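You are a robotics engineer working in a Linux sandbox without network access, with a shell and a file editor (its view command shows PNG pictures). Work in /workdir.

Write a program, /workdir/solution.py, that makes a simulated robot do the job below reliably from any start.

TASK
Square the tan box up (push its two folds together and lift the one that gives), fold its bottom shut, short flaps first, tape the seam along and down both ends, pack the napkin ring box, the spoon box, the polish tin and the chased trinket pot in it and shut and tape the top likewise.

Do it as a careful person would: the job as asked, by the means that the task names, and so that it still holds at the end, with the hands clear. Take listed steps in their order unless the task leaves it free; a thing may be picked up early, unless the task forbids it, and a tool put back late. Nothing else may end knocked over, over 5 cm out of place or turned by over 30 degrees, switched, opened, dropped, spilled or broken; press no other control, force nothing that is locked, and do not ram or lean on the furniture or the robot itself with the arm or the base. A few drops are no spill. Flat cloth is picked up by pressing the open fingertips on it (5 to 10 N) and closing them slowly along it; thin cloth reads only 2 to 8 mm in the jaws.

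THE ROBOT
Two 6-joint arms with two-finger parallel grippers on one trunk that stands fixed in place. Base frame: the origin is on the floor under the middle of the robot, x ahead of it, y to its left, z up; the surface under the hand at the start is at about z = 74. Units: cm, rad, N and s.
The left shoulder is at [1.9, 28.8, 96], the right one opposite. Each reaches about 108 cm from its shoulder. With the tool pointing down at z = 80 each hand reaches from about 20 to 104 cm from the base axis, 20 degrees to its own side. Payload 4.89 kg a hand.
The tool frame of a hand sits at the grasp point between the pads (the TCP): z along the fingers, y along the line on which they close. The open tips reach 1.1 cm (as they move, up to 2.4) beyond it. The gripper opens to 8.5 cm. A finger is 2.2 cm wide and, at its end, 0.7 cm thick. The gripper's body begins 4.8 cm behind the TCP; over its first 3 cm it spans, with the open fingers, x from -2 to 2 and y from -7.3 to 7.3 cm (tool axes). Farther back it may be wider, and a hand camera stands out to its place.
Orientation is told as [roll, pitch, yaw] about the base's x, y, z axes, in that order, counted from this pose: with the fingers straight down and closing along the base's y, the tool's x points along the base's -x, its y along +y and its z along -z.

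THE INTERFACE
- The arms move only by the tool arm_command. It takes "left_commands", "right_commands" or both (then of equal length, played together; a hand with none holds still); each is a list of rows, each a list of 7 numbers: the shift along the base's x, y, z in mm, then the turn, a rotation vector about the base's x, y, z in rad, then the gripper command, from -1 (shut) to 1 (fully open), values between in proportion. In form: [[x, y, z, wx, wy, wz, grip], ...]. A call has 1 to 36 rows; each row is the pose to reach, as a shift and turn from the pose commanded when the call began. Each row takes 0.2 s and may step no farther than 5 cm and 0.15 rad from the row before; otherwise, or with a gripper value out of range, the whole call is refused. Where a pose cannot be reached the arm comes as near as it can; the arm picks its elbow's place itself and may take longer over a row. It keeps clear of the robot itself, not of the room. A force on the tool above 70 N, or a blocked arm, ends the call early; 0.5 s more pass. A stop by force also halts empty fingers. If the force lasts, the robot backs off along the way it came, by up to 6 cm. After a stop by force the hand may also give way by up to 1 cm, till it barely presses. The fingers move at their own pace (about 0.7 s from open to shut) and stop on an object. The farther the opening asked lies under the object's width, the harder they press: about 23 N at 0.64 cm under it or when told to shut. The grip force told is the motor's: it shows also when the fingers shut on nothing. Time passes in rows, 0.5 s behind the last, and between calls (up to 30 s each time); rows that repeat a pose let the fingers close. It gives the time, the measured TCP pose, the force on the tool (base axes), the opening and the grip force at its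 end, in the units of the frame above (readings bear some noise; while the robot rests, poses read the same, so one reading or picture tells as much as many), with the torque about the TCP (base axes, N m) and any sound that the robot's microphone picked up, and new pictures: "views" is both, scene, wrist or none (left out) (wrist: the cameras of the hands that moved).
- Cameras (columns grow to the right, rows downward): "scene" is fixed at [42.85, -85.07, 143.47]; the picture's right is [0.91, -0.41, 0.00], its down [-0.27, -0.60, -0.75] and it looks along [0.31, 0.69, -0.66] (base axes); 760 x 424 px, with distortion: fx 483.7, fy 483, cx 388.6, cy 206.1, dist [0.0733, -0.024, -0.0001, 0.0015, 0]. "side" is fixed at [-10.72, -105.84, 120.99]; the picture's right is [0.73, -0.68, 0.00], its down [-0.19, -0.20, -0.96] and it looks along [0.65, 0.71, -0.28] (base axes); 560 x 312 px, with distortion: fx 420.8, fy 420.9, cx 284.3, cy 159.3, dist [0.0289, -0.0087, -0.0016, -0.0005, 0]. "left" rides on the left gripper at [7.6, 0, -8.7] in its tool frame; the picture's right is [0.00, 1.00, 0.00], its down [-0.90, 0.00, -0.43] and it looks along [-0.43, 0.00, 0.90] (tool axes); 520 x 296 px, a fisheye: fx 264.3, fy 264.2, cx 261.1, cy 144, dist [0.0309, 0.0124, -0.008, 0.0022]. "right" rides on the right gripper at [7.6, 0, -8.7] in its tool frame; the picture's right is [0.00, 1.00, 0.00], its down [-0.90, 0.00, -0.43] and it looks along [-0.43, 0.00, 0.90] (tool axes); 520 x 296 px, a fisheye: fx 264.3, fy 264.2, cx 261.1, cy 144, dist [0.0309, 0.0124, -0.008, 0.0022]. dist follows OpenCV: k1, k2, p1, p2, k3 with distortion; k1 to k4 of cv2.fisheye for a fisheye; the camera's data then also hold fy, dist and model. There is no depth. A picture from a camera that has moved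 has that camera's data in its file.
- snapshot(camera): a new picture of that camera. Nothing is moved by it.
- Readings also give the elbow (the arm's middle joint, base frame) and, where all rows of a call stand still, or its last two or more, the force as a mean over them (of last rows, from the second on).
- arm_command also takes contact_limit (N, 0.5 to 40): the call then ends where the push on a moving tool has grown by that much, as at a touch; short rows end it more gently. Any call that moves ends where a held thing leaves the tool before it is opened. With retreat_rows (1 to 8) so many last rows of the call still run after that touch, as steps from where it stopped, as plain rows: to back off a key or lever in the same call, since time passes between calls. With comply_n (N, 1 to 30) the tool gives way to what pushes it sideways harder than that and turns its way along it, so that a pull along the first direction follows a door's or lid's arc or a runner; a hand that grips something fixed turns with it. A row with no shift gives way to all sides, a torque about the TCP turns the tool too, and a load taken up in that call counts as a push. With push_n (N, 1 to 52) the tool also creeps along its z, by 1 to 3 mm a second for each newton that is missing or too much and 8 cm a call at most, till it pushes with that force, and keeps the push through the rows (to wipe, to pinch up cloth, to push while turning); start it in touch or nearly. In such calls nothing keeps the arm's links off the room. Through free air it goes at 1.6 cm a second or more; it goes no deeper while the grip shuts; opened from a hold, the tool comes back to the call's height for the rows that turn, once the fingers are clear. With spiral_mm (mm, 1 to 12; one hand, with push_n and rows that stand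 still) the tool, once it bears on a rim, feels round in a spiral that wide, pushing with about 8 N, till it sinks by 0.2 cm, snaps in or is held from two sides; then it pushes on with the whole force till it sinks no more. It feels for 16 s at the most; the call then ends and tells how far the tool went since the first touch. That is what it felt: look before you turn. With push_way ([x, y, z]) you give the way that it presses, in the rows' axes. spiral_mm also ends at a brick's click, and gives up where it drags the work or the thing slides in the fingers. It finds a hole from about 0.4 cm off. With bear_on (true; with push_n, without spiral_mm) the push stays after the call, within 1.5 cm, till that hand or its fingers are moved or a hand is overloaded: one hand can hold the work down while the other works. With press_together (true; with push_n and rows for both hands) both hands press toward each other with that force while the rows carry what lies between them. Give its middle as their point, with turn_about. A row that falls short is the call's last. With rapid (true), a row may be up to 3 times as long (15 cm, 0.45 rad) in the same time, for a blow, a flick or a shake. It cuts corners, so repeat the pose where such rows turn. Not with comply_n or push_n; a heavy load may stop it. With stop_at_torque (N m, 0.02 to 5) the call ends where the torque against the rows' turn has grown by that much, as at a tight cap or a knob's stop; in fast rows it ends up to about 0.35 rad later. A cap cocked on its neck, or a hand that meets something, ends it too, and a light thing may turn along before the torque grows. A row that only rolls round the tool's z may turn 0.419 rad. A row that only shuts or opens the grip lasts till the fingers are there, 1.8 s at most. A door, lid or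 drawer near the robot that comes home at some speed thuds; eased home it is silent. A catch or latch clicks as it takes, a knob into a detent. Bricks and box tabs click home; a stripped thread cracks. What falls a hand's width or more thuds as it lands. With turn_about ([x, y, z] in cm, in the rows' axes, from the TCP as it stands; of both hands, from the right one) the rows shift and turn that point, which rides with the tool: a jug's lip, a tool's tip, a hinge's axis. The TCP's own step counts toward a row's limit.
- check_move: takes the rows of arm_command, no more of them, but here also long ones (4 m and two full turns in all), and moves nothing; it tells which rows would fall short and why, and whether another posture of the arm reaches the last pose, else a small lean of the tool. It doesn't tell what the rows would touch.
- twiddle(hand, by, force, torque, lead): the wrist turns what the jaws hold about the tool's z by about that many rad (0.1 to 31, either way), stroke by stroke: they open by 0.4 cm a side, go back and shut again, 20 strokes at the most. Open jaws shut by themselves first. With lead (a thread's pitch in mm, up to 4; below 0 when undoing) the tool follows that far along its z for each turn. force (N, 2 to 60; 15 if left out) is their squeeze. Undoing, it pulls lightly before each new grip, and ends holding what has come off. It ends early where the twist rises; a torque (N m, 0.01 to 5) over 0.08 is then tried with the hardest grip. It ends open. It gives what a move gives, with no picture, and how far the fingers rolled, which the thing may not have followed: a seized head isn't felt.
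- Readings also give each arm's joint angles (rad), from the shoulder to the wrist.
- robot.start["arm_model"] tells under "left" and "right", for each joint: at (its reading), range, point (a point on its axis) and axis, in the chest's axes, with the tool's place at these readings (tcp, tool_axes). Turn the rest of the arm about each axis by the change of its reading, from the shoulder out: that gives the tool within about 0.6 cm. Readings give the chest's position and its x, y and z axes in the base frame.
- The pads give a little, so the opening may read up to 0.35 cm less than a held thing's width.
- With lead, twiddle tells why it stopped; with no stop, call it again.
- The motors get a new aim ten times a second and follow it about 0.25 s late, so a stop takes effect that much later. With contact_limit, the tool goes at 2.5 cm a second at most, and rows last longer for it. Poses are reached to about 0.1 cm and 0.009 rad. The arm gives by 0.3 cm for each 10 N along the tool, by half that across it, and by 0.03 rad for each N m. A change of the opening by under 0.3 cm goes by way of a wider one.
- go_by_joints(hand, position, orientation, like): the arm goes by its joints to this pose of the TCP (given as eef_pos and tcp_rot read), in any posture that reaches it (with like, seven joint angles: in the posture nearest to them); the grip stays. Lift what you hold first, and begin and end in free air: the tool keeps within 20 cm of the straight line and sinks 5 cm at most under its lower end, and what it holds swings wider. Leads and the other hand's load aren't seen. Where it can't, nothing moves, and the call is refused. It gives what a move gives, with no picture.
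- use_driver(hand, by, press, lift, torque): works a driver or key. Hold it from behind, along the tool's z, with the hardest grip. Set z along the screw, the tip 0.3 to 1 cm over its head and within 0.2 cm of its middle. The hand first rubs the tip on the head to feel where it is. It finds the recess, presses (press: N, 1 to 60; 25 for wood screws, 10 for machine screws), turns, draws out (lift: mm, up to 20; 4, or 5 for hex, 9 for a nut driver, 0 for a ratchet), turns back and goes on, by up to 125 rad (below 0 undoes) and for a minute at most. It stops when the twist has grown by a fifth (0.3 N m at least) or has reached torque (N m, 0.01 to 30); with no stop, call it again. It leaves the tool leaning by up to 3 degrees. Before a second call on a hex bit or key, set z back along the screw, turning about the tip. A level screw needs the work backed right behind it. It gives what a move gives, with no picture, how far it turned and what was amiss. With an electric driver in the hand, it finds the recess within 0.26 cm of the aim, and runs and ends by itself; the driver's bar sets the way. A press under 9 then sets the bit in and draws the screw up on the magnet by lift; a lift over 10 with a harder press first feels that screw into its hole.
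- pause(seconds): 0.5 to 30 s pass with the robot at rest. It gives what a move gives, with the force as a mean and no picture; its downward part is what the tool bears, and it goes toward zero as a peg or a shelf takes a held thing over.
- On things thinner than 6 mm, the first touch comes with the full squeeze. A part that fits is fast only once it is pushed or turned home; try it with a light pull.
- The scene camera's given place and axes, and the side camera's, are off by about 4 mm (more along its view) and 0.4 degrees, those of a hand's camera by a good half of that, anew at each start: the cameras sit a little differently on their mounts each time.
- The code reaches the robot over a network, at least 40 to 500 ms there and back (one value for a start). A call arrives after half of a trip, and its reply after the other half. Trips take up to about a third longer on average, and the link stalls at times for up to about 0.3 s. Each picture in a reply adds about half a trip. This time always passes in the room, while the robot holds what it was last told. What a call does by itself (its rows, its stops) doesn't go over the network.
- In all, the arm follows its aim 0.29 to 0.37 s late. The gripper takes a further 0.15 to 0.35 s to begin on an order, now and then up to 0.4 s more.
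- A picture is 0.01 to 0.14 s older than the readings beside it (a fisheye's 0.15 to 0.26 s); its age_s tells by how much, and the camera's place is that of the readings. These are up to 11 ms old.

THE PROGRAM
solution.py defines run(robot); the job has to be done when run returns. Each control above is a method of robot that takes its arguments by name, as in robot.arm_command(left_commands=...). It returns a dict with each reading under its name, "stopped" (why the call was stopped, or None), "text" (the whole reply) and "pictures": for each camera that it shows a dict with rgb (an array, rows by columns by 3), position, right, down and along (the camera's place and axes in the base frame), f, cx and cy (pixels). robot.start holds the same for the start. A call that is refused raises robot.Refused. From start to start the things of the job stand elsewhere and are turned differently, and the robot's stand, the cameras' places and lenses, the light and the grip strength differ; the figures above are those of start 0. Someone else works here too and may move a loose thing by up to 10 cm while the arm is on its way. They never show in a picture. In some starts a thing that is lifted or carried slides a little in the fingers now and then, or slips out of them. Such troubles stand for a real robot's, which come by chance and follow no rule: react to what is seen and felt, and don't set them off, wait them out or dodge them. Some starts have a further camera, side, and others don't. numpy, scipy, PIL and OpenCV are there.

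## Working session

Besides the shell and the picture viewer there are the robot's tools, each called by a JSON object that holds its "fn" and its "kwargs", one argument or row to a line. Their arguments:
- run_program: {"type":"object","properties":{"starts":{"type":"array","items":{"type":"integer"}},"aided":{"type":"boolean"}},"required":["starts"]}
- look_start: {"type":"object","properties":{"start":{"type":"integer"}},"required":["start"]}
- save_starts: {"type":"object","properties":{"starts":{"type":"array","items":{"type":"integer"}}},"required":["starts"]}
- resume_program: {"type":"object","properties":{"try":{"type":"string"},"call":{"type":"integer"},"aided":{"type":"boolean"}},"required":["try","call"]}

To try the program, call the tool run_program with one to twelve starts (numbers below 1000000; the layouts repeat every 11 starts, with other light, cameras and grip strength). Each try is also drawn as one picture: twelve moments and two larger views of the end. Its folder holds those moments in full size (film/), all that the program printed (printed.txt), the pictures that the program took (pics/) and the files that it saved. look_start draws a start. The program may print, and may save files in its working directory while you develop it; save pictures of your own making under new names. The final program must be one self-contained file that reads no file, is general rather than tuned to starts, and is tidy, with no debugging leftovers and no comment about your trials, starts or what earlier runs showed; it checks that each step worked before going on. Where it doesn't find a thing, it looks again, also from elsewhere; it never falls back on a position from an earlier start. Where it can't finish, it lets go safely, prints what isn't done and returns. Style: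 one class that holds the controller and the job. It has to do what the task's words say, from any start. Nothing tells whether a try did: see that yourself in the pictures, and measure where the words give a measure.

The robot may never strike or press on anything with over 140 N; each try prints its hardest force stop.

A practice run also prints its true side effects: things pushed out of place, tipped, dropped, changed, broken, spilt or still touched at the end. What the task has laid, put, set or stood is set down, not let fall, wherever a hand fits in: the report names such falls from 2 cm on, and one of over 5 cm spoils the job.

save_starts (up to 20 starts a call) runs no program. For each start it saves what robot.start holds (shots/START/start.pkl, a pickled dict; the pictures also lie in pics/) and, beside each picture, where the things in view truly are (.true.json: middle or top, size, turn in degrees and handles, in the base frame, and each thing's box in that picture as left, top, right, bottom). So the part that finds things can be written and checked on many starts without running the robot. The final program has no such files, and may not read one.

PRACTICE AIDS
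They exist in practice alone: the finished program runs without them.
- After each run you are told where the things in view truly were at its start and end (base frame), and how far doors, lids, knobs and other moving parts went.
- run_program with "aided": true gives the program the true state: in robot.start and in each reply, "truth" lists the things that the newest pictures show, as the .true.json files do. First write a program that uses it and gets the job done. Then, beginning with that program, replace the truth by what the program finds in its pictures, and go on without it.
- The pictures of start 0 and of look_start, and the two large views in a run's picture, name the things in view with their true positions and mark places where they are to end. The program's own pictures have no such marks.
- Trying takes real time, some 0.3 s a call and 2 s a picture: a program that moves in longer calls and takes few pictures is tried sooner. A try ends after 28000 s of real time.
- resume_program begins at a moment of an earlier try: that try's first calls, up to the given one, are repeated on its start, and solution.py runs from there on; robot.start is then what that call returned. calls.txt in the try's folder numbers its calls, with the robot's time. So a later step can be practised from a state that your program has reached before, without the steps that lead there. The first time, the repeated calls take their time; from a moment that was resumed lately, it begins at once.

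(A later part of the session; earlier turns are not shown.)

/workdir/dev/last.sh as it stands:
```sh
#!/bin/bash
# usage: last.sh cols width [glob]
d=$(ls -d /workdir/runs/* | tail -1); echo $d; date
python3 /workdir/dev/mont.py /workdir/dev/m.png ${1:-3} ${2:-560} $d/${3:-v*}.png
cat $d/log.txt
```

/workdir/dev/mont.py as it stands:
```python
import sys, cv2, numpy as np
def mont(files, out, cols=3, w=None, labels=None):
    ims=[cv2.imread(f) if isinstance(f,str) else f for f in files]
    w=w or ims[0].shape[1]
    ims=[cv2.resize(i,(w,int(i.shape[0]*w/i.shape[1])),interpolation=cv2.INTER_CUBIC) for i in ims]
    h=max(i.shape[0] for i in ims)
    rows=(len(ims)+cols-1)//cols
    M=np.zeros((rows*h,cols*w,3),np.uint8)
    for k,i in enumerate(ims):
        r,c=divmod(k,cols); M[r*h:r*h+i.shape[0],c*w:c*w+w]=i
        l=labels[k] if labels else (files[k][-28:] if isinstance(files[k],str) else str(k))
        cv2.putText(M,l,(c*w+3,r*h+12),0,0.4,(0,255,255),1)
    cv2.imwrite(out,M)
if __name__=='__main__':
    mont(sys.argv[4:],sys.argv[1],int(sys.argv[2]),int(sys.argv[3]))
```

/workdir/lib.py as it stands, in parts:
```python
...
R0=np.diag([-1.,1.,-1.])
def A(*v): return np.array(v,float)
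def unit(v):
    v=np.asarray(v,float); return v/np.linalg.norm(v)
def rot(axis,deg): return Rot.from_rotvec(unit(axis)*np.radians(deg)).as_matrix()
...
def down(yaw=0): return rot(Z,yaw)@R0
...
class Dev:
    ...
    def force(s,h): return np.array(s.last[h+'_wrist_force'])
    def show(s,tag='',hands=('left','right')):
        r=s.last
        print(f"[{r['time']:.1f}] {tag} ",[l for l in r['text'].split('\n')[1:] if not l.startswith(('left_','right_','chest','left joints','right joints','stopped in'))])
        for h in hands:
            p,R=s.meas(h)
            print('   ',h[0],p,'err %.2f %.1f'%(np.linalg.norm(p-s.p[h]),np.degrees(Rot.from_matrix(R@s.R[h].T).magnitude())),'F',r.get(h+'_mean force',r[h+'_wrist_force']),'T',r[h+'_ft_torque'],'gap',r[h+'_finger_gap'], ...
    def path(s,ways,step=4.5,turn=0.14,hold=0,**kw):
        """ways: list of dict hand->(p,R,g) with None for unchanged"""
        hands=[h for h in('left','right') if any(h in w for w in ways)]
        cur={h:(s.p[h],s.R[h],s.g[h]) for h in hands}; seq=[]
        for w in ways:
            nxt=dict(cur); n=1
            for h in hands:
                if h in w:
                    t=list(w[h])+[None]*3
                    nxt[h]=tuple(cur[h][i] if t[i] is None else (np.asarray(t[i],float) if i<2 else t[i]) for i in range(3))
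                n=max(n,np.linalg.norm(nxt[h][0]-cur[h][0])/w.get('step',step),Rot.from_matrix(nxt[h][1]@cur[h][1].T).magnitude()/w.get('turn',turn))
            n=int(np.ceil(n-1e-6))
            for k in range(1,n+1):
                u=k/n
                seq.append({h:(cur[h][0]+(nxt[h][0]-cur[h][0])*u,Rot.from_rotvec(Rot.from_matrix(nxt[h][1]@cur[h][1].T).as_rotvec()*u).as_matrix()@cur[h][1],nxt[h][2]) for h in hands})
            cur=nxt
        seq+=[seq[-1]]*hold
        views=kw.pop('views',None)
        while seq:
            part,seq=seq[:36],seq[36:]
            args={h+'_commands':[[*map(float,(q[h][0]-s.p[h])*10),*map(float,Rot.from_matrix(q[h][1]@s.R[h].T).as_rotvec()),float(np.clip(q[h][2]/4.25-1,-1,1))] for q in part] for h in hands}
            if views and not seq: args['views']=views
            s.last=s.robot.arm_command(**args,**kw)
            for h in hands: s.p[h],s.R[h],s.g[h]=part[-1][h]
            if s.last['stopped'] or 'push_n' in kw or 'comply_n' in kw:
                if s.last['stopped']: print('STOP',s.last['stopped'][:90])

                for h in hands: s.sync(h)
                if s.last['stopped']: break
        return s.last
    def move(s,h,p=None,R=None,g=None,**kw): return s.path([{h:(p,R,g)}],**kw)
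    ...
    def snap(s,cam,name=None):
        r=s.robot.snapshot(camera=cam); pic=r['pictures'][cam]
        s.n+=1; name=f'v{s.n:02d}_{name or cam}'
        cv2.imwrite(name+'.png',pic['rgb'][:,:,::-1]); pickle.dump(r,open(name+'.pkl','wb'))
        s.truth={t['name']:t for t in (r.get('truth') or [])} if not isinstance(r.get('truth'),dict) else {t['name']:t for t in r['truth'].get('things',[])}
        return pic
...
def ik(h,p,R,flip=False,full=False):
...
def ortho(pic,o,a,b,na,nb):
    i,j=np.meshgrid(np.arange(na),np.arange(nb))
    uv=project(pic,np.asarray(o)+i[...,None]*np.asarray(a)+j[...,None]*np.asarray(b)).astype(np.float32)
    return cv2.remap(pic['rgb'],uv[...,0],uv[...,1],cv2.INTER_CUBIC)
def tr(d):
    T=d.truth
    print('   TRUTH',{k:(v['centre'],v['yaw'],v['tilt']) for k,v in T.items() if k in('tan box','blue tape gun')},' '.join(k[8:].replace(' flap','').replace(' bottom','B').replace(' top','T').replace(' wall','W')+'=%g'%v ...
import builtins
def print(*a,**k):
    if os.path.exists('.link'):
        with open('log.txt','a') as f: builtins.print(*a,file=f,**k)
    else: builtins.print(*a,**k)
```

```bash
cd /workdir; dev/last.sh; tail -3 runs/008*/calls.txt
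```

```text
/workdir/runs/008_start7
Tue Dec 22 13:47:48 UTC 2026
STOP stopped in row 5 (left hand): the force on the tool changed by as much as was asked; the c
[93.4]   []
    l [63.75  0.03 76.69] err 0.19 0.2 F [-0.9, 2.1, 5.0] T [0.03, -0.01, 0.0] gap 0.0 17.2
    r [ 76.58 -23.85  87.33] err 0.01 0.0 F [1.0, -0.9, 0.6] T [-0.02, 0.01, 0.01] gap 6.04 0.0
[97.7] 110  []
    l [63.72  0.02 76.71] err 0.22 0.2 F [0.02, 0.99, 3.56] T [0.01, -0.06, 0.01] gap 0.0 17.2
    r [76.49 -8.72 90.65] err 1.21 0.6 F [-3.56, 3.22, 21.91] T [0.26, 0.39, -0.1] gap 6.4 8.3
   TRUTH {'tan box': ([76.4, -0.2, 74.2], -89.0, 0)} leftW=104.1 rightW=104.1
[102.4] 55  []
    l [63.72  0.02 76.71] err 0.22 0.0 F [-1.05, 1.64, 4.67] T [0.0, 0.0, 0.02] gap 0.0 17.0
    r [ 76.5  -22.77  86.89] err 0.21 0.2 F [1.33, -2.21, 2.23] T [-0.03, 0.01, 0.03] gap 6.11 0.1
   TRUTH {'tan box': ([76.4, -0.2, 74.2], -89.0, 0)} leftW=45.9 rightW=45.9
STOP stopped in row 16 (right hand): the held thing left the tool; the commanded pose is now th
[106.7] 130  []
    l [63.74 -0.03 76.72] err 0.24 0.2 F [-1.1, 0.15, 4.89] T [0.01, 0.0, 0.02] gap 0.0 17.0
    r [76.52 -4.79 87.44] err 0.00 0.0 F [-2.01, 6.0, 12.68] T [-0.01, 0.05, -0.01] gap 6.01 0.1
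   TRUTH {'tan box': ([76.6, -0.5, 74.2], -89.0, 0)} leftW=126.5 rightW=126.5
[111.4] 60  []
    l [63.74 -0.03 76.73] err 0.25 0.2 F [0.29, 0.49, 0.48] T [0.04, -0.02, -0.02] gap 0.0 17.1
    r [ 76.52 -21.64  87.37] err 0.07 0.1 F [0.13, 0.07, -0.24] T [-0.01, 0.0, 0.01] gap 6.04 0.0
   TRUTH {'tan box': ([76.6, -0.4, 74.2], -89.0, 0)} leftW=68.9 rightW=68.9
[116.9] 150  []
    l [63.71 -0.06 76.72] err 0.26 0.3 F [-0.05, -0.17, -0.13] T [0.02, -0.03, 0.02] gap 0.0 21.5
    r [76.79 -1.06 84.68] err 1.32 0.4 F [-2.45, -9.56, 24.46] T [0.12, 0.1, 0.04] gap 6.48 9.7
   TRUTH {'tan box': ([77.2, 2.8, 74.2], -88.0, 0)} leftW=135 rightW=135
STOP stopped in row 3 (right hand): the held thing left the tool; the commanded pose is now the
[118.7] 65  []
    l [63.72 -0.09 76.72] err 0.27 0.1 F [0.3, -0.3, 0.3] T [0.04, -0.02, -0.01] gap 0.0 21.3
    r [76.62 -2.09 84.89] err 0.00 0.0 F [1.1, -1.2, 0.3] T [0.02, 0.02, 0.02] gap 6.03 0.3
   TRUTH {'tan box': ([77.2, 3.1, 74.2], -89.0, 0)} leftW=130.4 rightW=130.4
   TRUTH {'tan box': ([77.2, 3.2, 74.2], -89.0, 0)} leftW=130.3 rightW=130.3
81.27765727043152
60 119.0 s snapshot
61 139.9 s pause
62 140.1 s snapshot
```

View /workdir/dev/m.png

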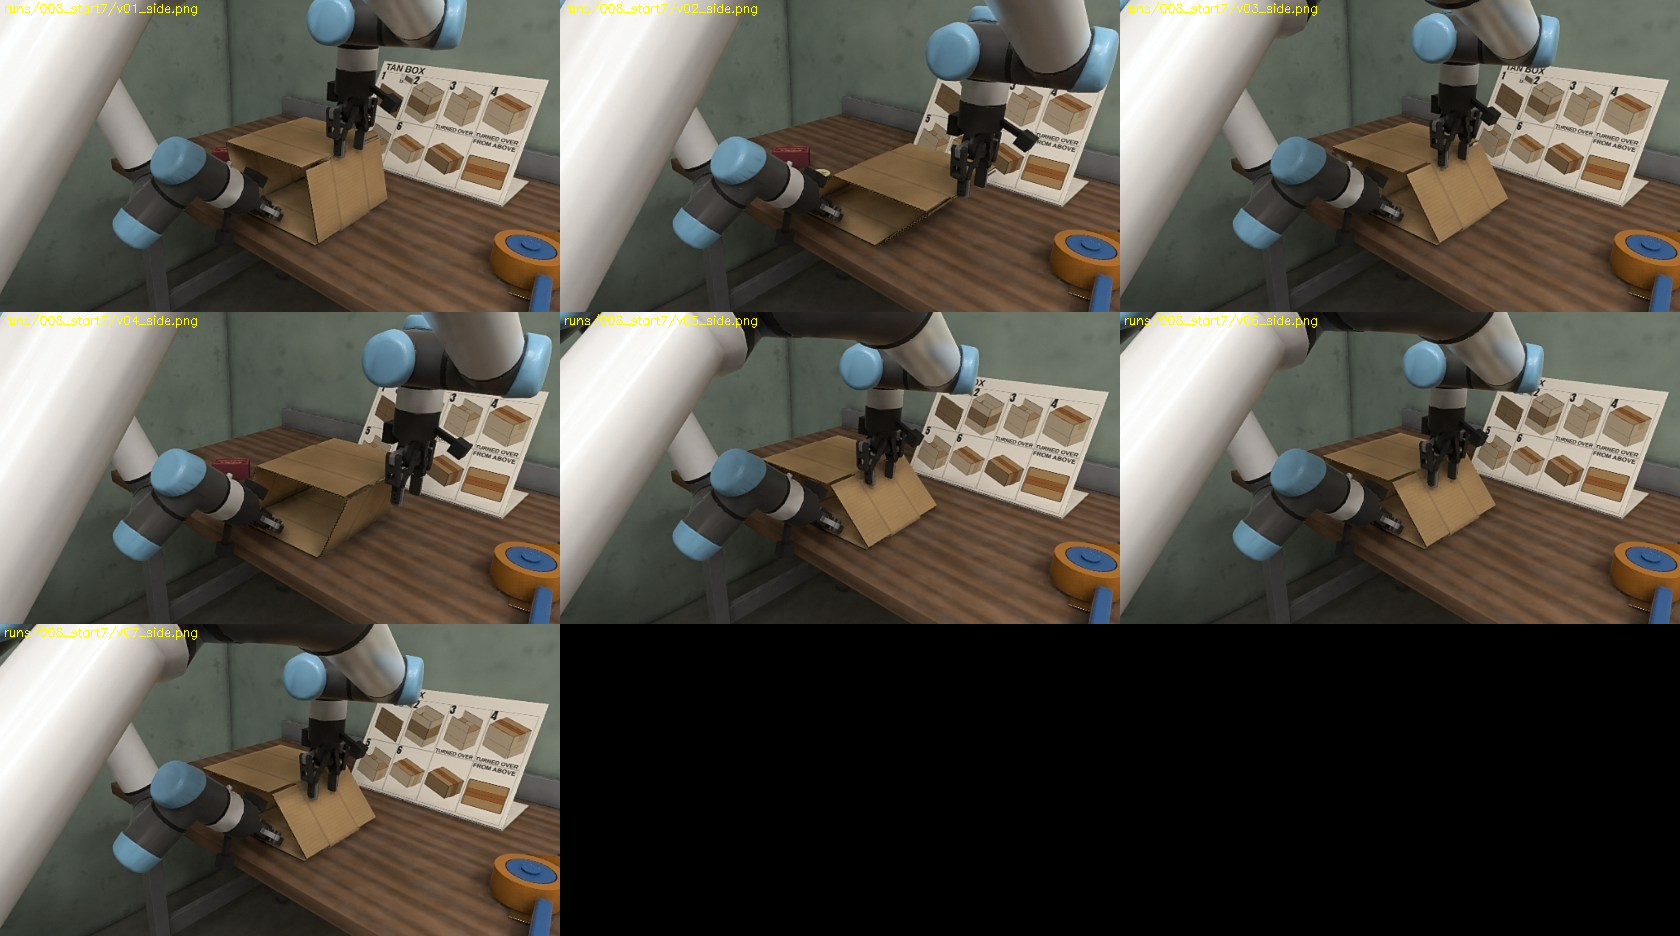

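```bash
cd /workdir; python3 - <<'E'
s=open('lib.py').read()
s=s.replace("""                if s.last['stopped']: break
""","""                if s.last['stopped'] and 'held thing left' in s.last['stopped']:
                    k=int(s.last['stopped'].split('row ')[1].split()[0])
                    return s.path([dict(q) for q in part[max(k-1,0):]+seq],**kw)
                if s.last['stopped']: break
""")
open('lib.py','w').write(s)
E
cat > solution.py <<'E'
import sys
sys.path.insert(0,'/workdir')
from lib import *
def run(robot):
    t0=time.time()
    d=Dev(robot)
    d.path([{'right':(A(76.6,-6,89),)},{'right':(A(76.6,-20,89),)}],step=1,hold=5); d.snap('side'); tr(d)
    d.move('left',A(58,0,84),rot(Y,-85)@R0)
    robot.pause(seconds=5); d.snap('side'); tr(d)
    d.move('right',A(76,-30,100))
    for a in (60,90,120,150):
        d.snap('left'); t=d.truth['tan box right bottom flap']; pv=A(*t['pivot']); print(t)
        def at(b):
            r=np.radians(b); tip=pv+5*A(-np.cos(r),np.sin(r),0)+.2*A(-np.sin(r),-np.cos(r),0)
            return tip-X*2.4-Y*(.7 if b<=90 else -.7)
        d.path([{'left':(A(58,at(-10)[1],pv[2]),)},{'left':(at(-10),)}])
        d.path([{'left':(at(b),)} for b in np.linspace(-10,min(a,90),12)[1:]]+([{'left':(pv+A(2.0*np.tan(np.radians(a-90))-2.6,2.7,0),),'step':.6}] if a>90 else []),hold=4); d.show(a,['left']); d.snap('side'); tr(d)
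        d.move('left',A(58,*d.p['left'][1:]),step=1,hold=5); d.snap('side'); tr(d)
    print(time.time()-t0)
E
```

```text
(no output)
```

{"fn": "resume_program", "kwargs": {
  "try": "008_start7",
  "call": 59,
  "aided": true
}}

```text
start 7: the program ran to its end; ended at 178 s after 30 calls; force stops 0; side effects: none; picture: runs/009_start7/film.png
truly, at the start (base frame, cm): tan box middle [76.5, -2.5, 74.2], turned -90.0 degrees; napkin ring box middle [79.1, 32.4, 76.2], turned 133.0 degrees; tan box inside top [71.5, -2.5, 81.8], turned -90.0 degrees; spoon box middle [65.6, 31.2, 75.3], turned 130.0 degrees; polish tin middle [75.6, 16.8, 75.5], turned 123.0 degrees; chased trinket pot middle [95.1, 10.9, 75.9], turned -151.0 degrees; tan box right bottom flap middle [67.5, -21.0, 74.4], turned to -0.0 degrees (shut 90.0, open 0.0); tan box back bottom flap middle [67.1, -17.5, 75.1], turned to 0.0 degrees (shut 90.0, open 0.0); tan box right wall middle [76.5, -21.0, 74.4], turned to 2.0 degrees (shut 90.0, open 0.0); tan box back wall middle [76.5, -17.5, 75.1], turned to 178.0 degrees (shut 90.0, open 0.0); tan box right top flap middle [85.5, -21.0, 74.4], turned to -0.0 degrees (shut 90.0, open 0.0); blue tape gun middle [78.9, -43.6, 76.9], turned 10.0 degrees; tan box back top flap middle [85.9, -17.5, 75.1], turned to 0.0 degrees (shut 90.0, open 0.0); tan box front bottom flap middle [67.1, -2.5, 74.2], turned to 0.0 degrees (shut 90.0, open 0.0); tan box left bottom flap middle [67.5, 1.0, 74.8], turned to 0.0 degrees (shut 90.0, open 0.0); tan box left wall middle [76.5, 1.0, 74.8], turned to 2.0 degrees (shut 90.0, open 0.0)
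truly, at the end (base frame, cm): tan box middle [85.9, 15.8, 74.2], turned -106.0 degrees; napkin ring box middle [81.2, 37.1, 76.2], turned 162.0 degrees; tan box inside top [81.1, 17.2, 81.8], turned -106.0 degrees; spoon box middle [65.6, 31.2, 75.3], turned 130.0 degrees; polish tin middle [80.5, 31.9, 75.5], turned 144.0 degrees; chased trinket pot middle [100.9, 11.6, 75.9], turned 152.0 degrees; tan box right bottom flap middle [74.0, 7.2, 81.8], turned to 1.4 degrees (shut 90.0, open 0.0); tan box back bottom flap middle [76.6, 17.5, 89.5], turned to 0.0 degrees (shut 90.0, open 0.0); tan box front bottom flap middle [76.9, 18.5, 74.2], turned to 0.0 degrees (shut 90.0, open 0.0); tan box right wall middle [82.6, 4.6, 81.8], turned to 86.2 degrees (shut 90.0, open 0.0); blue tape gun middle [78.9, -43.6, 76.9], turned 10.0 degrees; tan box back wall middle [85.6, 14.9, 89.5], turned to 93.8 degrees (shut 90.0, open 0.0); tan box left bottom flap middle [80.3, 28.6, 81.9], turned to 0.6 degrees (shut 90.0, open 0.0); tan box right top flap middle [91.2, 2.1, 81.8], turned to -0.0 degrees (shut 90.0, open 0.0); tan box left wall middle [88.9, 26.1, 81.9], turned to 86.2 degrees (shut 90.0, open 0.0); tan box back top flap middle [94.6, 12.2, 89.5], turned to 0.0 degrees (shut 90.0, open 0.0)
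truly, parts that move: tan box right bottom flap turns from 90 (shut) to 0 (open) degrees: -0 at the start, -0 to 1.9 on the way, 1.4 at the end; tan box back bottom flap turns from 90 (shut) to 0 (open) degrees: 0 at the start, 0 to 0 on the way, 0 at the end; tan box right wall turns from 90 (shut) to 0 (open) degrees: 2 at the start, 2 to 135 on the way, 86.2 at the end; tan box back wall turns from 90 (shut) to 0 (open) degrees: 178 at the start, 45 to 178 on the way, 93.8 at the end; tan box right top flap turns from 90 (shut) to 0 (open) degrees: -0 at the start, -0 to -0 on the way, -0 at the end; tan box back top flap turns from 90 (shut) to 0 (open) degrees: 0 at the start, 0 to 0 on the way, 0 at the end; tan box front bottom flap turns from 90 (shut) to 0 (open) degrees: 0 at the start, 0 to 0.1 on the way, 0 at the end; tan box left bottom flap turns from 90 (shut) to 0 (open) degrees: 0 at the start, 0 to 0.6 on the way, 0.6 at the end
```

```bash
cd /workdir; dev/last.sh 4 480 'v*side'; tail -3 runs/009*/calls.txt
```

```text
/workdir/runs/009_start7
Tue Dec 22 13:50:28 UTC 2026
   TRUTH {'tan box': ([77.1, 3.8, 74.2], -89.0, 0)} leftW=86.2 rightW=86.2
   TRUTH {'tan box': ([77.1, 3.8, 74.2], -89.0, 0), 'blue tape gun': ([78.9, -43.6, 76.9], 10.0, 0)} leftW=86.2 rightW=86.2
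{'name': 'tan box right bottom flap', 'centre': [68.3, -8.0, 81.8], 'handles': [[65.3, -7.9, 79.4]], 'moves': 'turns', 'axis': [0.0, 0.07, -1.0], 'pivot': [72.1, -8.0, 81.8], 'now': -0.0, 'shut_open': [90.0, 0.0]}
[141.3] 60  []
    l [66.91 -4.6  81.91] err 0.21 1.3 F [-4.85, -2.61, 5.69] T [-0.08, 0.81, 0.23] gap 0.01 20.5
   TRUTH {'tan box': ([79.3, 7.0, 74.2], -96.0, 0)} leftW=88.4 rightB=1.9 rightW=88.4
   TRUTH {'tan box': ([79.2, 7.0, 74.2], -97.0, 0), 'blue tape gun': ([78.9, -43.6, 76.9], 10.0, 0)} leftW=86.2 rightB=1.5 rightW=86.2
{'name': 'tan box right bottom flap', 'centre': [68.9, -3.4, 81.8], 'handles': [[66.0, -2.8, 79.4]], 'moves': 'turns', 'axis': [0.01, 0.07, -1.0], 'pivot': [72.7, -3.9, 81.8], 'now': 1.5, 'shut_open': [90.0, 0.0]}
STOP stopped in row 13 (left hand): the arm was blocked (forearm on something outside); the com
[151.4] 90  ['the left forearm leant on something, up to 75 N', 'hardest press of base, trunk or arm so far: 57 N', 'stops so far: 1']
    l [69.4   0.18 82.26] err 0.00 0.0 F [4.29, -0.86, 1.68] T [0.0, 0.07, -0.14] gap 0.01 20.6
   TRUTH {'tan box': ([82.5, 10.9, 74.2], -101.0, 0)} leftW=88.8 rightB=1.6 rightW=88.8
   TRUTH {'tan box': ([82.5, 10.9, 74.2], -101.0, 0), 'blue tape gun': ([78.9, -43.6, 76.9], 10.0, 0)} leftW=86.2 rightB=1.5 rightW=86.2
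{'name': 'tan box right bottom flap', 'centre': [71.5, 1.2, 81.8], 'handles': [[68.6, 2.0, 79.4]], 'moves': 'turns', 'axis': [0.01, 0.06, -1.0], 'pivot': [75.2, 0.4, 81.8], 'now': 1.5, 'shut_open': [90.0, 0.0]}
STOP stopped in row 11 (left hand): the arm was blocked (forearm on something outside); the com
[162.3] 120  ['the left forearm leant on something, up to 68 N', 'hardest press of base, trunk or arm so far: 66 N', 'stops so far: 2']
    l [69.3   4.05 81.96] err 0.00 0.0 F [-0.1, 0.0, -0.1] T [0.01, -0.02, 0.02] gap 0.01 21.0
   TRUTH {'tan box': ([84.5, 13.7, 74.2], -103.0, 0)} leftW=88.6 rightB=1.5 rightW=88.6
   TRUTH {'tan box': ([84.5, 13.7, 74.2], -103.0, 0), 'blue tape gun': ([78.9, -43.6, 76.9], 10.0, 0)} leftW=86.2 rightB=1.5 rightW=86.2
{'name': 'tan box right bottom flap', 'centre': [73.1, 4.5, 81.8], 'handles': [[70.2, 5.4, 79.4]], 'moves': 'turns', 'axis': [0.02, 0.06, -1.0], 'pivot': [76.8, 3.5, 81.8], 'now': 1.5, 'shut_open': [90.0, 0.0]}
STOP stopped in row 10 (left hand): the arm was blocked (forearm on something outside); the com
[172.5] 150  ['the left forearm leant on something, up to 87 N', 'hardest press of base, trunk or arm so far: 81 N', 'stops so far: 3']
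    l [71.07  6.33 81.61] err 0.00 0.0 F [2.4, 0.3, 6.5] T [0.0, 0.58, -0.12] gap 0.01 21.0
   TRUTH {'tan box': ([85.9, 15.7, 74.2], -106.0, 0)} leftB=0.6 leftW=87.8 rightB=1.6 rightW=87.8
   TRUTH {'tan box': ([85.9, 15.8, 74.2], -106.0, 0), 'blue tape gun': ([78.9, -43.6, 76.9], 10.0, 0)} leftB=0.6 leftW=86.2 rightB=1.4 rightW=86.2
69.89370775222778
87 172.7 s snapshot
88 177.6 s arm_command
89 177.8 s snapshot
```

View /workdir/dev/m.png

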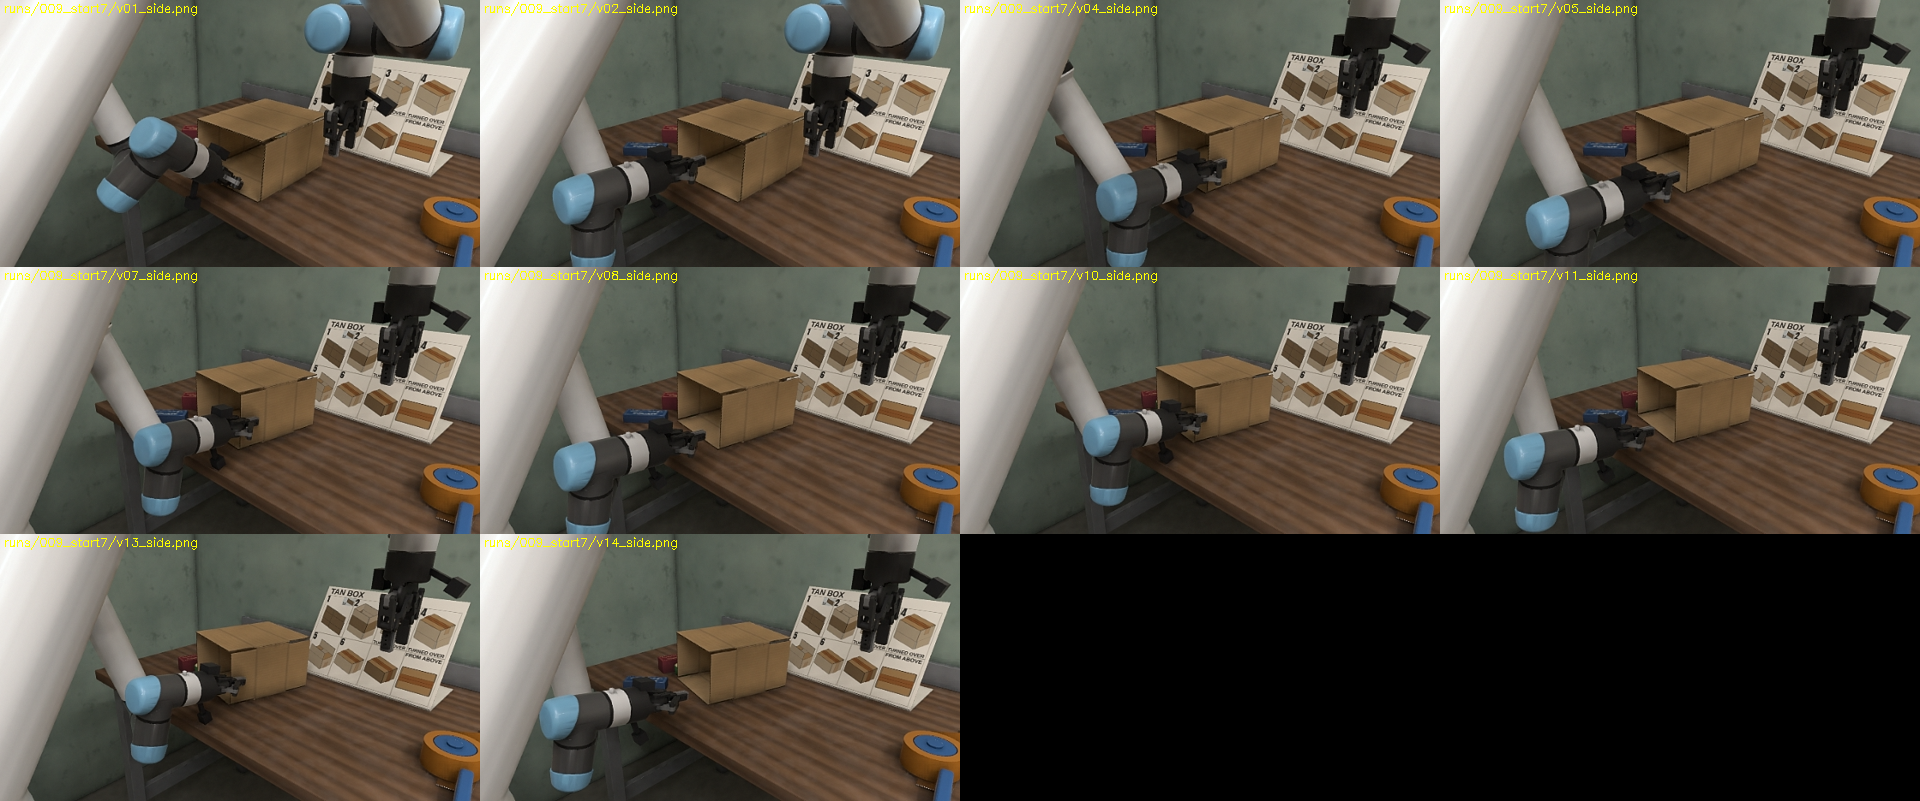

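```bash
cd /workdir; cat >> lib.py <<'E'
def reach(g): return float(np.interp(g,[0,2,4,6,7.5,8.5],[2.42,2.38,2.2,1.87,1.47,1.1]))
def seg(a,b,r):
    n=max(2,int(np.linalg.norm(b-a)/max(r*.6,1))+1); return [(*(a+(b-a)*u),r) for u in np.linspace(0,1,n)]
def spheres(h,p,R,g):
    o=ik(h,p,R,full=True)
    if o is None: return None,None
    q,k=o; t=R[:,2]; l=unit(k['w3']-k['w2']); n=unit(k['w2']-k['w1'])
    S=seg(k['sh'],k['el1'],5.5)+seg(k['el1'],k['el'],6)+seg(k['el'],k['w1'],4.5)+seg(k['w1']-n*2,k['w2'],4.5)+seg(k['w2']-l*1.5,k['w3'],4.3)+seg(k['w3']-t*2,p-11*t,4)
    T=lambda *v:p+R@A(*v)
    G=[(*T(7.9,0,-9.6),2.0),(*T(-4,0,-10),2)]+seg(T(0,-g/4-3.2,-6.3),T(0,g/4+3.2,-6.3),2)
    return q,np.array(S+G)
LO=A(-2.967,-1.658,-1,.2,-1.152,.2,-3.054);HI=A(2.967,1.955,1,2.862,4.765,2.94,3.054)
def clear(st,edge=56):
    out={};S={}
    for h,(p,R,g) in st.items():
        q,S[h]=spheres(h,p,R,g)
        if q is None: return {h+' reach':-1}
        out[h[0]+'lim']=min((q-LO).min(),(HI-q).min())
        s=S[h]; out[h[0]+'tab']=(np.hypot(np.maximum(edge-s[:,0],0),np.maximum(s[:,2]-74,0))-s[:,3]).min()
    if len(S)==2:
        a,b=S['left'],S['right']; out['arms']=(np.linalg.norm(a[:,None,:3]-b[None,:,:3],axis=2)-a[:,None,3]-b[None,:,3]).min()
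    return out
class Fake:
    class Refused(Exception): pass
    def __init__(s,start): s.start=start
    def __getattr__(s,n): return lambda **k:s.start
E
python3 - <<'E'
s=open('/workdir/lib.py').read()
s=s.replace("""        views=kw.pop('views',None)
""","""        views=kw.pop('views',None)
        worst={}
        for q in seq:
            for k,v in clear({h:q.get(h,(s.p[h],s.R[h],s.g[h])) for h in s.p}).items(): worst[k]=min(v,worst.get(k,99))
        bad={k:round(float(v),2) for k,v in worst.items() if v<(.05 if 'lim' in k else 1.5)}
        if bad: print('   WARN',bad,{h:(seq[-1][h][0],ik(h,*seq[-1][h][:2])) for h in hands})
""").replace("""        r=s.robot.snapshot(camera=cam); pic=r['pictures'][cam]
""","""        if isinstance(s.robot,Fake): s.truth={}; return
        r=s.robot.snapshot(camera=cam); pic=r['pictures'][cam]
""").replace("""        r=s.last
        print(""","""        r=s.last
        if isinstance(s.robot,Fake): return print('.',tag)
        print(""").replace("    T=d.truth\n","    T=d.truth\n    if not T: return\n")
open('/workdir/lib.py','w').write(s)
E
cat > dev/dry.py <<'E'
import sys; sys.path.insert(0,'/workdir')
from lib import *
import solution
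solution.run(Fake(pickle.load(open('/workdir/shots/7/start.pkl','rb'))))
E
cat > solution.py <<'E'
import sys
sys.path.insert(0,'/workdir')
from lib import *
def run(robot):
    t0=time.time()
    d=Dev(robot)
    def clamp(c,pitch,half,back=0):
        o={}
        for h,s in(('left',1),('right',-1)):
            P=rot(Y,-pitch); R=P@rot(X,-30*s)@down(-90*s)
            o[h]=(c+Y*s*half+P@Z*back-R@A(-1.1,0,1.87),R,6)
        return o
    c=A(77.1,3.3,81.8)
    d.path([{'left':(A(58,10,98),rot(Y,-50)@R0),'right':(A(76,-25,98),)},clamp(c+Z*14,55,17),clamp(c,55,15),clamp(c,55,12.5)]); d.show()
    d.path([clamp(c,55,11.0)],step=.3,hold=3); d.show(); d.snap('side'); tr(d)
    c2=A(67,-10,87.3)
    W=[clamp(c+Z*3,55,11)]
    for u in np.linspace(0,1,13)[1:]:
        a=u*np.pi/2; cc=c+(c2-c)*u; cc[2]=74+2+7.7*np.cos(a)+13.3*np.sin(a)
        W.append(clamp(cc,55-90*u,11))
    d.path(W,hold=2); d.show(); d.snap('side'); tr(d)
    d.path([clamp(c2,-35,11)],step=.4,hold=2); d.show()
    d.path([clamp(c2,-35,14)],step=.5); d.show();  d.snap('side'); tr(d)
    d.path([clamp(c2+Z*8,0,16),clamp(c2+Z*20,0,16)]); d.snap('side'); tr(d); d.snap('left'); d.snap('right'); print(d.truth)
    print(time.time()-t0)
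E
python3 dev/dry.py; sed -n 58,66p runs/009*/calls.txt
```

```text
. 
. 
. 
. 
. 
{}
0.08008980751037598
58 117.2 s snapshot
59 118.7 s arm_command
60 124.6 s arm_command
61 124.9 s snapshot
62 127.0 s arm_command
63 132.7 s pause
64 133.1 s snapshot
65 135.0 s arm_command
66 135.3 s snapshot
```

```bash
cd /workdir; python3 - <<'E'
s=open('solution.py').read()
s=s.replace("""d.snap('left'); d.snap('right'); print(d.truth)
""","""d.snap('left'); T=dict(d.truth); d.snap('right'); T.update(d.truth)
    pv={'left':A(67,1.2,92.4),'right':A(67,-21.2,92.4)}
    for h in pv:
        if f'tan box {h} bottom flap' in T: pv[h]=A(*T[f'tan box {h} bottom flap']['pivot'])
    for k,v in T.items():
        if 'pivot' in v: print(k,v['centre'],v['pivot'],v['axis'])
    def at(a,r):
        o={}
        for h,s in(('left',1),('right',-1)):
            R=rot(X,-20*s)@down(-90*s); b=np.radians(a); S=-Y*s
            dr=S*np.sin(b)+Z*np.cos(b); n=-S*np.cos(b)+Z*np.sin(b)
            o[h]=(pv[h]+r*dr+(.2+1.1*abs(R[:,0]@n))*n-R[:,2]*2.4,R,0)
        return o
    d.path([at(-30,7)])
    prev=-30
    for a,back in((45,0),(90,20),(120,50),(135,60),(150,60)):
        rr=lambda b:np.interp(b,[0,90,135],[5.5,5,4.5])
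        d.path([at(b,rr(b)) for b in np.linspace(prev,a,12)[1:]],hold=5); d.show(a); d.snap('side'); tr(d)
        d.path([at(b,rr(b)) for b in np.linspace(a,back,8)[1:]],hold=5); d.snap('side'); tr(d); prev=back
        if a==135 and abs(d.force('left')[2])>10: break
""")
open('solution.py','w').write(s)
E
python3 dev/dry.py
```

```text
. 
. 
. 
. 
. 
. 45
. 90
. 120
. 135
. 150
0.24210619926452637
```

{"fn": "resume_program", "kwargs": {
  "try": "009_start7",
  "call": 62,
  "aided": true
}}

```text
start 7: the program ran to its end; ended at 192 s after 33 calls; force stops 0; side effects: none; picture: runs/010_start7/film.png
truly, at the start (base frame, cm): tan box middle [76.5, -2.5, 74.2], turned -90.0 degrees; napkin ring box middle [79.1, 32.4, 76.2], turned 133.0 degrees; tan box inside top [71.5, -2.5, 81.8], turned -90.0 degrees; spoon box middle [65.6, 31.2, 75.3], turned 130.0 degrees; polish tin middle [75.6, 16.8, 75.5], turned 123.0 degrees; chased trinket pot middle [95.1, 10.9, 75.9], turned -151.0 degrees; tan box right bottom flap middle [67.5, -21.0, 74.4], turned to -0.0 degrees (shut 90.0, open 0.0); tan box back bottom flap middle [67.1, -17.5, 75.1], turned to 0.0 degrees (shut 90.0, open 0.0); tan box right wall middle [76.5, -21.0, 74.4], turned to 2.0 degrees (shut 90.0, open 0.0); tan box back wall middle [76.5, -17.5, 75.1], turned to 178.0 degrees (shut 90.0, open 0.0); tan box right top flap middle [85.5, -21.0, 74.4], turned to -0.0 degrees (shut 90.0, open 0.0); blue tape gun middle [78.9, -43.6, 76.9], turned 10.0 degrees; tan box back top flap middle [85.9, -17.5, 75.1], turned to 0.0 degrees (shut 90.0, open 0.0); tan box front bottom flap middle [67.1, -2.5, 74.2], turned to 0.0 degrees (shut 90.0, open 0.0); tan box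 left bottom flap middle [67.5, 1.0, 74.8], turned to 0.0 degrees (shut 90.0, open 0.0); tan box left wall middle [76.5, 1.0, 74.8], turned to 2.0 degrees (shut 90.0, open 0.0)
truly, at the end (base frame, cm): tan box middle [59.3, -10.3, 87.1], turned -90.0 degrees; napkin ring box middle [79.1, 32.4, 76.2], turned 133.0 degrees; spoon box middle [65.6, 31.2, 75.3], turned 130.0 degrees; polish tin middle [75.7, 19.5, 75.5], turned 119.0 degrees; chased trinket pot middle [95.1, 10.9, 75.9], turned -151.0 degrees; tan box right bottom flap middle [67.1, -17.8, 92.8], turned to 82.4 degrees (shut 90.0, open 0.0); tan box left bottom flap middle [66.8, -3.1, 92.6], turned to 85.9 degrees (shut 90.0, open 0.0); tan box back bottom flap middle [74.7, -10.6, 96.5], turned to 0.0 degrees (shut 90.0, open 0.0); tan box left wall middle [66.9, 0.7, 87.1], turned to 88.3 degrees (shut 90.0, open 0.0); tan box front bottom flap middle [59.3, -10.3, 96.5], turned to 0.0 degrees (shut 90.0, open 0.0); tan box right wall middle [67.1, -21.6, 87.1], turned to 88.3 degrees (shut 90.0, open 0.0); tan box back wall middle [74.7, -10.6, 87.1], turned to 91.7 degrees (shut 90.0, open 0.0); tan box left top flap middle [66.9, 0.7, 78.2], turned to 0.0 degrees (shut 90.0, open 0.0); tan box right top flap middle [67.0, -21.6, 78.2], turned to -0.0 degrees (shut 90.0, open 0.0); tan box back top flap middle [74.6, -10.6, 77.8], turned to 1.0 degrees (shut 90.0, open 0.0); tan box front top flap middle [59.3, -10.3, 77.8], turned to 0.3 degrees (shut 90.0, open 0.0)
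truly, parts that move: tan box right bottom flap turns from 90 (shut) to 0 (open) degrees: -0 at the start, -0 to 146.3 on the way, 82.4 at the end; tan box back bottom flap turns from 90 (shut) to 0 (open) degrees: 0 at the start, 0 to 0 on the way, 0 at the end; tan box right wall turns from 90 (shut) to 0 (open) degrees: 2 at the start, 2 to 130.7 on the way, 88.3 at the end; tan box back wall turns from 90 (shut) to 0 (open) degrees: 178 at the start, 49.3 to 178 on the way, 91.7 at the end; tan box right top flap turns from 90 (shut) to 0 (open) degrees: -0 at the start, -0 to -0 on the way, -0 at the end; tan box back top flap turns from 90 (shut) to 0 (open) degrees: 0 at the start, 0 to 1 on the way, 1 at the end; tan box front bottom flap turns from 90 (shut) to 0 (open) degrees: 0 at the start, 0 to 0 on the way, 0 at the end; tan box left bottom flap turns from 90 (shut) to 0 (open) degrees: 0 at the start, 0 to 151.8 on the way, 85.9 at the end
```

```bash
cd /workdir; dev/last.sh 4 480 'v*side'; tail -3 runs/010*/calls.txt
```

```text
/workdir/runs/010_start7
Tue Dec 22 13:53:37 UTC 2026
[132.3]   []
    l [75.99 17.59 82.26] err 0.30 0.2 F [-0.6, 0.8, -0.2] T [0.0, 0.01, 0.03] gap 6.07 0.1
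    r [ 76.23 -11.14  82.46] err 0.07 0.3 F [-1.4, -0.5, 0.4] T [0.0, 0.01, -0.03] gap 6.02 0.0
[134.8]   []
    l [76.03 16.49 82.33] err 0.37 0.3 F [0.11, 8.01, -0.53] T [0.08, 0.02, 0.05] gap 6.07 0.3
    r [76.33 -9.9  82.53] err 0.35 0.2 F [0.01, -8.08, -0.19] T [-0.03, 0.02, -0.06] gap 6.02 0.1
   TRUTH {'tan box': ([77.1, 3.4, 74.2], -89.0, 0)} leftW=89.6 rightW=89.6
[139.2]   []
    l [67.45  2.99 90.15] err 0.19 0.2 F [-0.91, 11.07, -0.37] T [0.12, 0.02, -0.08] gap 6.11 1.1
    r [ 67.78 -23.43  90.36] err 0.60 0.5 F [-0.82, -11.27, -0.07] T [-0.14, -0.04, 0.09] gap 6.06 0.8
   TRUTH {'tan box': ([59.4, -10.3, 89.2], -90.0, 90)} leftW=90.1 rightW=90.1
[142.1]   []
    l [67.35  3.06 88.12] err 0.32 0.2 F [-0.09, 11.54, -0.62] T [0.11, 0.03, -0.09] gap 6.11 1.5
    r [ 67.74 -23.32  88.43] err 0.52 0.5 F [0.15, -11.59, -0.59] T [-0.14, -0.05, 0.12] gap 6.06 0.9
[144.3]   []
    l [67.41  5.63 88.14] err 0.33 0.3 F [0.4, 0.1, -0.4] T [-0.01, 0.03, -0.02] gap 6.09 0.1
    r [ 67.66 -25.87  88.22] err 0.07 0.2 F [-0.1, -0.2, 0.6] T [-0.01, -0.05, 0.0] gap 6.0 0.2
   TRUTH {'tan box': ([59.3, -10.1, 87.1], -90.0, 90)} leftW=89.8 rightW=89.8
   TRUTH {'tan box': ([59.3, -10.1, 87.1], -90.0, 90)} leftW=89.8 rightW=89.8
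tan box right bottom flap [67.0, -21.3, 96.1] [67.0, -21.3, 92.3] [-1.0, 0.0, 0.0]
tan box left bottom flap [66.9, 1.1, 96.1] [66.9, 1.1, 92.3] [1.0, 0.0, 0.0]
tan box right wall [67.0, -21.3, 87.1] [59.5, -21.1, 87.1] [0.0, 0.0, 1.0]
tan box left wall [66.9, 1.1, 87.1] [74.4, 0.9, 87.1] [0.0, 0.0, 1.0]
tan box front bottom flap [59.3, -10.1, 96.5] [59.3, -10.1, 92.7] [0.0, 1.0, 0.0]
tan box back bottom flap [74.7, -10.1, 96.5] [74.7, -10.1, 92.7] [0.0, -1.0, 0.0]
tan box back wall [74.7, -10.1, 87.1] [74.5, -21.1, 87.1] [0.0, 0.0, 1.0]
tan box right top flap [67.0, -21.3, 78.2] [67.0, -21.3, 82.0] [1.0, 0.0, 0.0]
tan box left top flap [66.9, 1.1, 78.2] [66.9, 1.1, 82.0] [-1.0, 0.0, 0.0]
tan box front top flap [59.3, -10.1, 77.8] [59.3, -10.1, 81.6] [0.0, -1.0, 0.0]
[154.5] 45  []
    l [66.74 -1.39 98.83] err 0.20 0.5 F [-0.96, 3.47, 2.28] T [0.0, 0.0, -0.03] gap 0.0 17.0
    r [ 67.05 -19.07  98.85] err 0.23 0.2 F [0.62, -3.42, 1.42] T [-0.03, 0.01, -0.02] gap 0.01 17.3
   TRUTH {'tan box': ([59.2, -10.6, 87.1], -90.0, 90)} leftB=40.9 leftW=89.1 rightB=46.1 rightW=89.1
   TRUTH {'tan box': ([59.2, -10.5, 87.1], -90.0, 90)} leftB=19.2 leftW=88.9 rightB=22.3 rightW=88.9
[162.8] 90  []
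    l [66.76 -3.27 95.39] err 0.35 0.4 F [-1.04, 1.41, 4.43] T [0.06, 0.02, -0.01] gap 0.0 16.2
    r [ 67.06 -17.16  95.34] err 0.22 0.2 F [1.71, 1.0, 4.06] T [0.02, -0.04, 0.0] gap 0.01 16.7
   TRUTH {'tan box': ([59.2, -10.4, 87.1], -90.0, 90)} leftB=85.4 leftW=89 rightB=86.7 rightW=89
   TRUTH {'tan box': ([59.2, -10.4, 87.1], -90.0, 90)} leftB=45.2 leftW=89 rightB=45.8 rightW=89
[171.0] 120  []
    l [66.71 -2.9  93.29] err 0.36 0.4 F [-0.25, -0.65, 4.54] T [0.0, -0.01, 0.05] gap 0.0 17.1
    r [ 67.09 -17.45  93.22] err 0.17 0.3 F [-0.04, 3.17, 2.57] T [0.08, 0.01, 0.02] gap 0.01 17.1
   TRUTH {'tan box': ([59.3, -10.4, 87.1], -90.0, 90)} backT=0.6 leftB=118.6 leftW=88.7 rightB=115.1 rightW=88.7
   TRUTH {'tan box': ([59.3, -10.4, 87.1], -90.0, 90)} leftB=65 leftW=88.6 rightB=63 rightW=88.6
[179.4] 135  []
    l [66.73 -2.3  92.31] err 0.27 0.6 F [-1.01, -2.13, 3.64] T [-0.05, 0.04, 0.01] gap 0.0 17.1
    r [ 67.04 -18.07  92.41] err 0.20 0.3 F [1.58, 3.44, 2.23] T [0.05, 0.0, 0.02] gap 0.01 17.0
   TRUTH {'tan box': ([59.2, -10.3, 87.1], -90.0, 90)} leftB=135.8 leftW=88.6 rightB=129.1 rightW=88.6
   TRUTH {'tan box': ([59.2, -10.3, 87.1], -90.0, 90)} frontT=0.9 leftB=75.8 leftW=88.5 rightB=72.3 rightW=88.5
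[187.9] 150  []
    l [66.73 -1.56 91.41] err 0.24 0.5 F [-0.41, -2.42, 3.11] T [-0.06, -0.01, 0.0] gap 0.0 17.4
    r [ 67.16 -18.83  91.32] err 0.18 0.3 F [-0.04, 1.75, 3.33] T [-0.01, -0.03, -0.03] gap 0.01 16.9
   TRUTH {'tan box': ([59.3, -10.3, 87.1], -90.0, 90)} backT=1 leftB=151.8 leftW=88.5 rightB=146.3 rightW=88.5
   TRUTH {'tan box': ([59.3, -10.3, 87.1], -90.0, 90)} backT=1 leftB=85.9 leftW=88.3 rightB=82.4 rightW=88.3
82.02790832519531
93 188.1 s snapshot
94 191.6 s arm_command
95 191.9 s snapshot
```

View /workdir/dev/m.png

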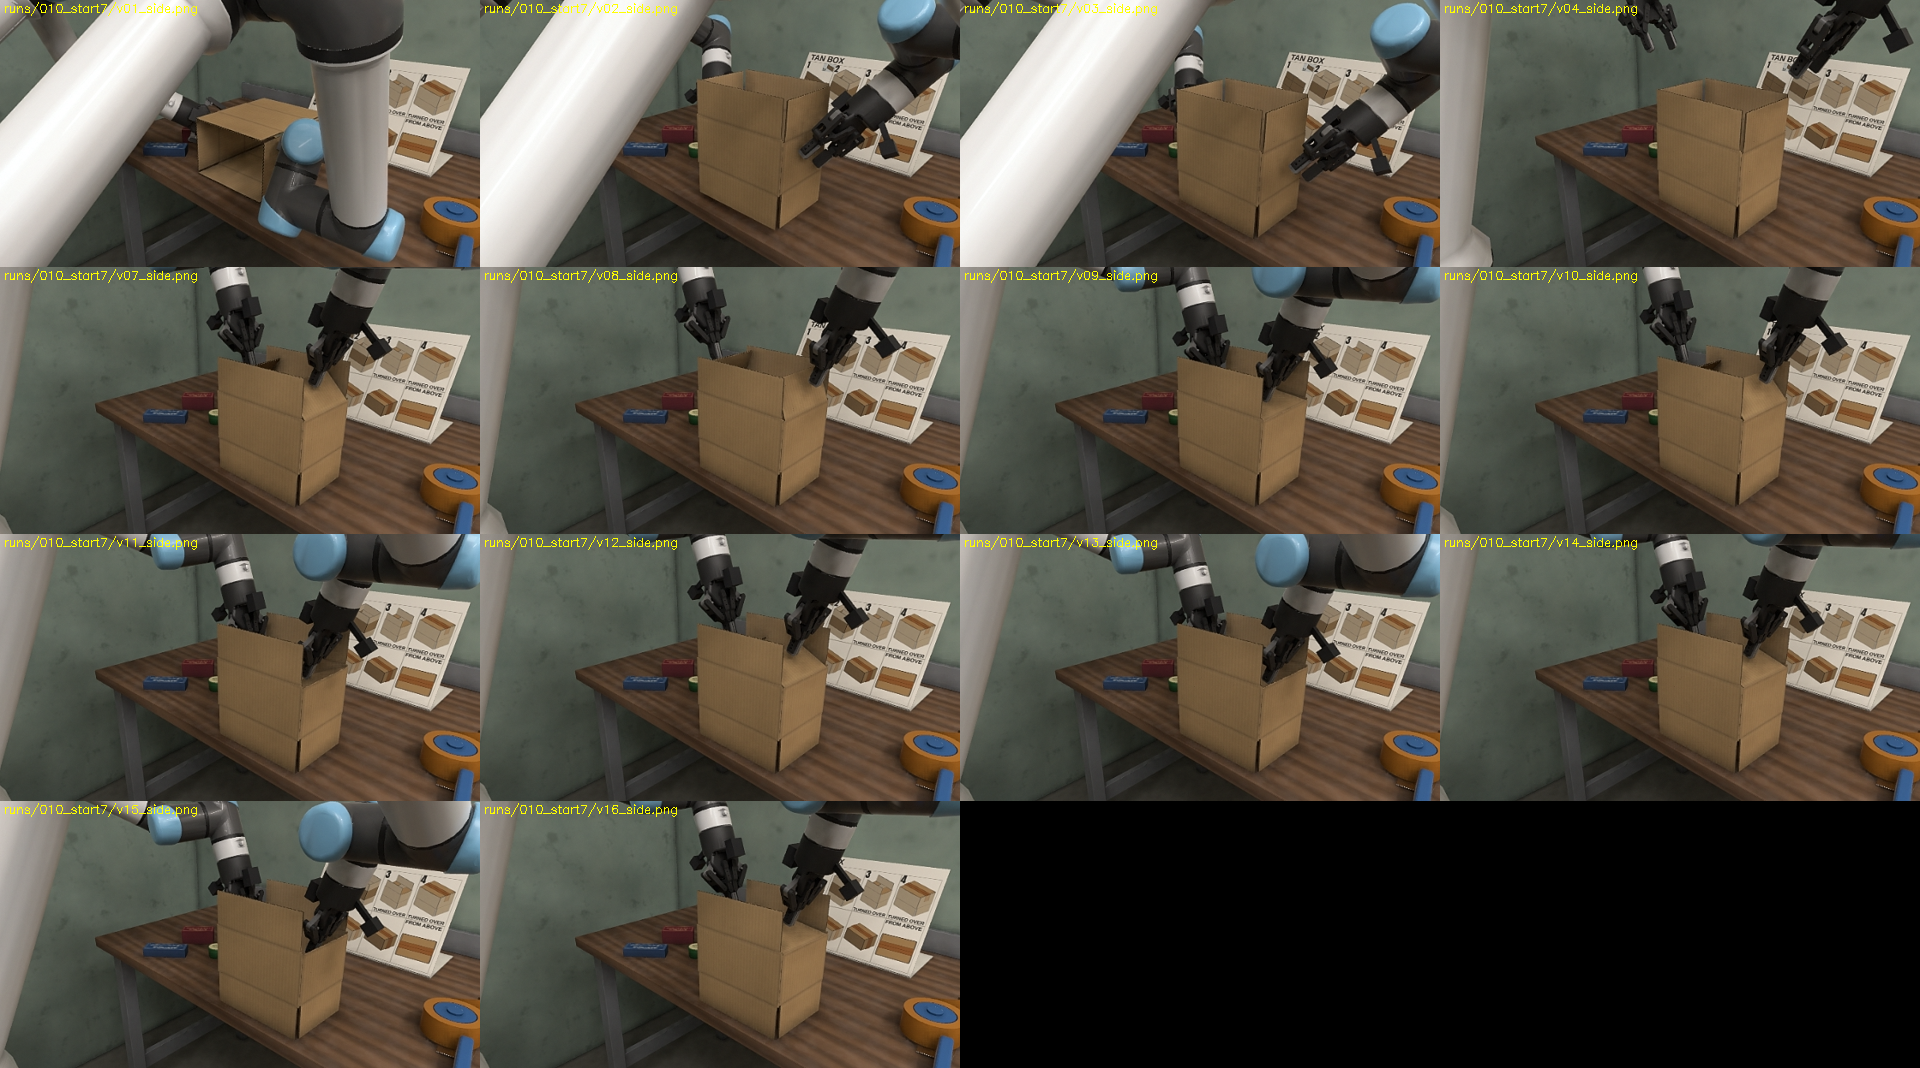

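```bash
cd /workdir; python3 - <<'E'
from lib import *
import sys; sys.path.insert(0,'dev')
from mont import mont
H=A(70.0,-46.9,0); u=rot(Z,10)@X; v=rot(Z,10)@Y
L=[]
for f,z in (('002_start7/v01',79.3),('003_start7/v02',79.5),('003_start7/v03',79.5),('003_start7/v05',79.5),('002_start7/v03',78.6),('003_start7/v03',74.2)):
    pic=pickle.load(open(f'runs/{f}_right.pkl','rb'))['pictures']['right']
    k=26
    im=ortho(pic,H+Z*z-8*u+10*v,u/k,-v/k,36*k,16*k)[:,:,::-1].copy()
    for i in range(-8,29,2): cv2.line(im,((i+8)*k,0),((i+8)*k,16*k),(200,200,200),1); cv2.putText(im,str(i),((i+8)*k+2,16*k-5),0,.45,(0,255,0),1)
    for j in range(-6,11,2): cv2.line(im,(0,(10-j)*k),(36*k,(10-j)*k),(200,200,200),1); cv2.putText(im,str(j),(2,(10-j)*k-2),0,.45,(0,255,0),1)
    L.append(im)
mont(L,'dev/m.png',2)
E
```

```text
(no output)
```

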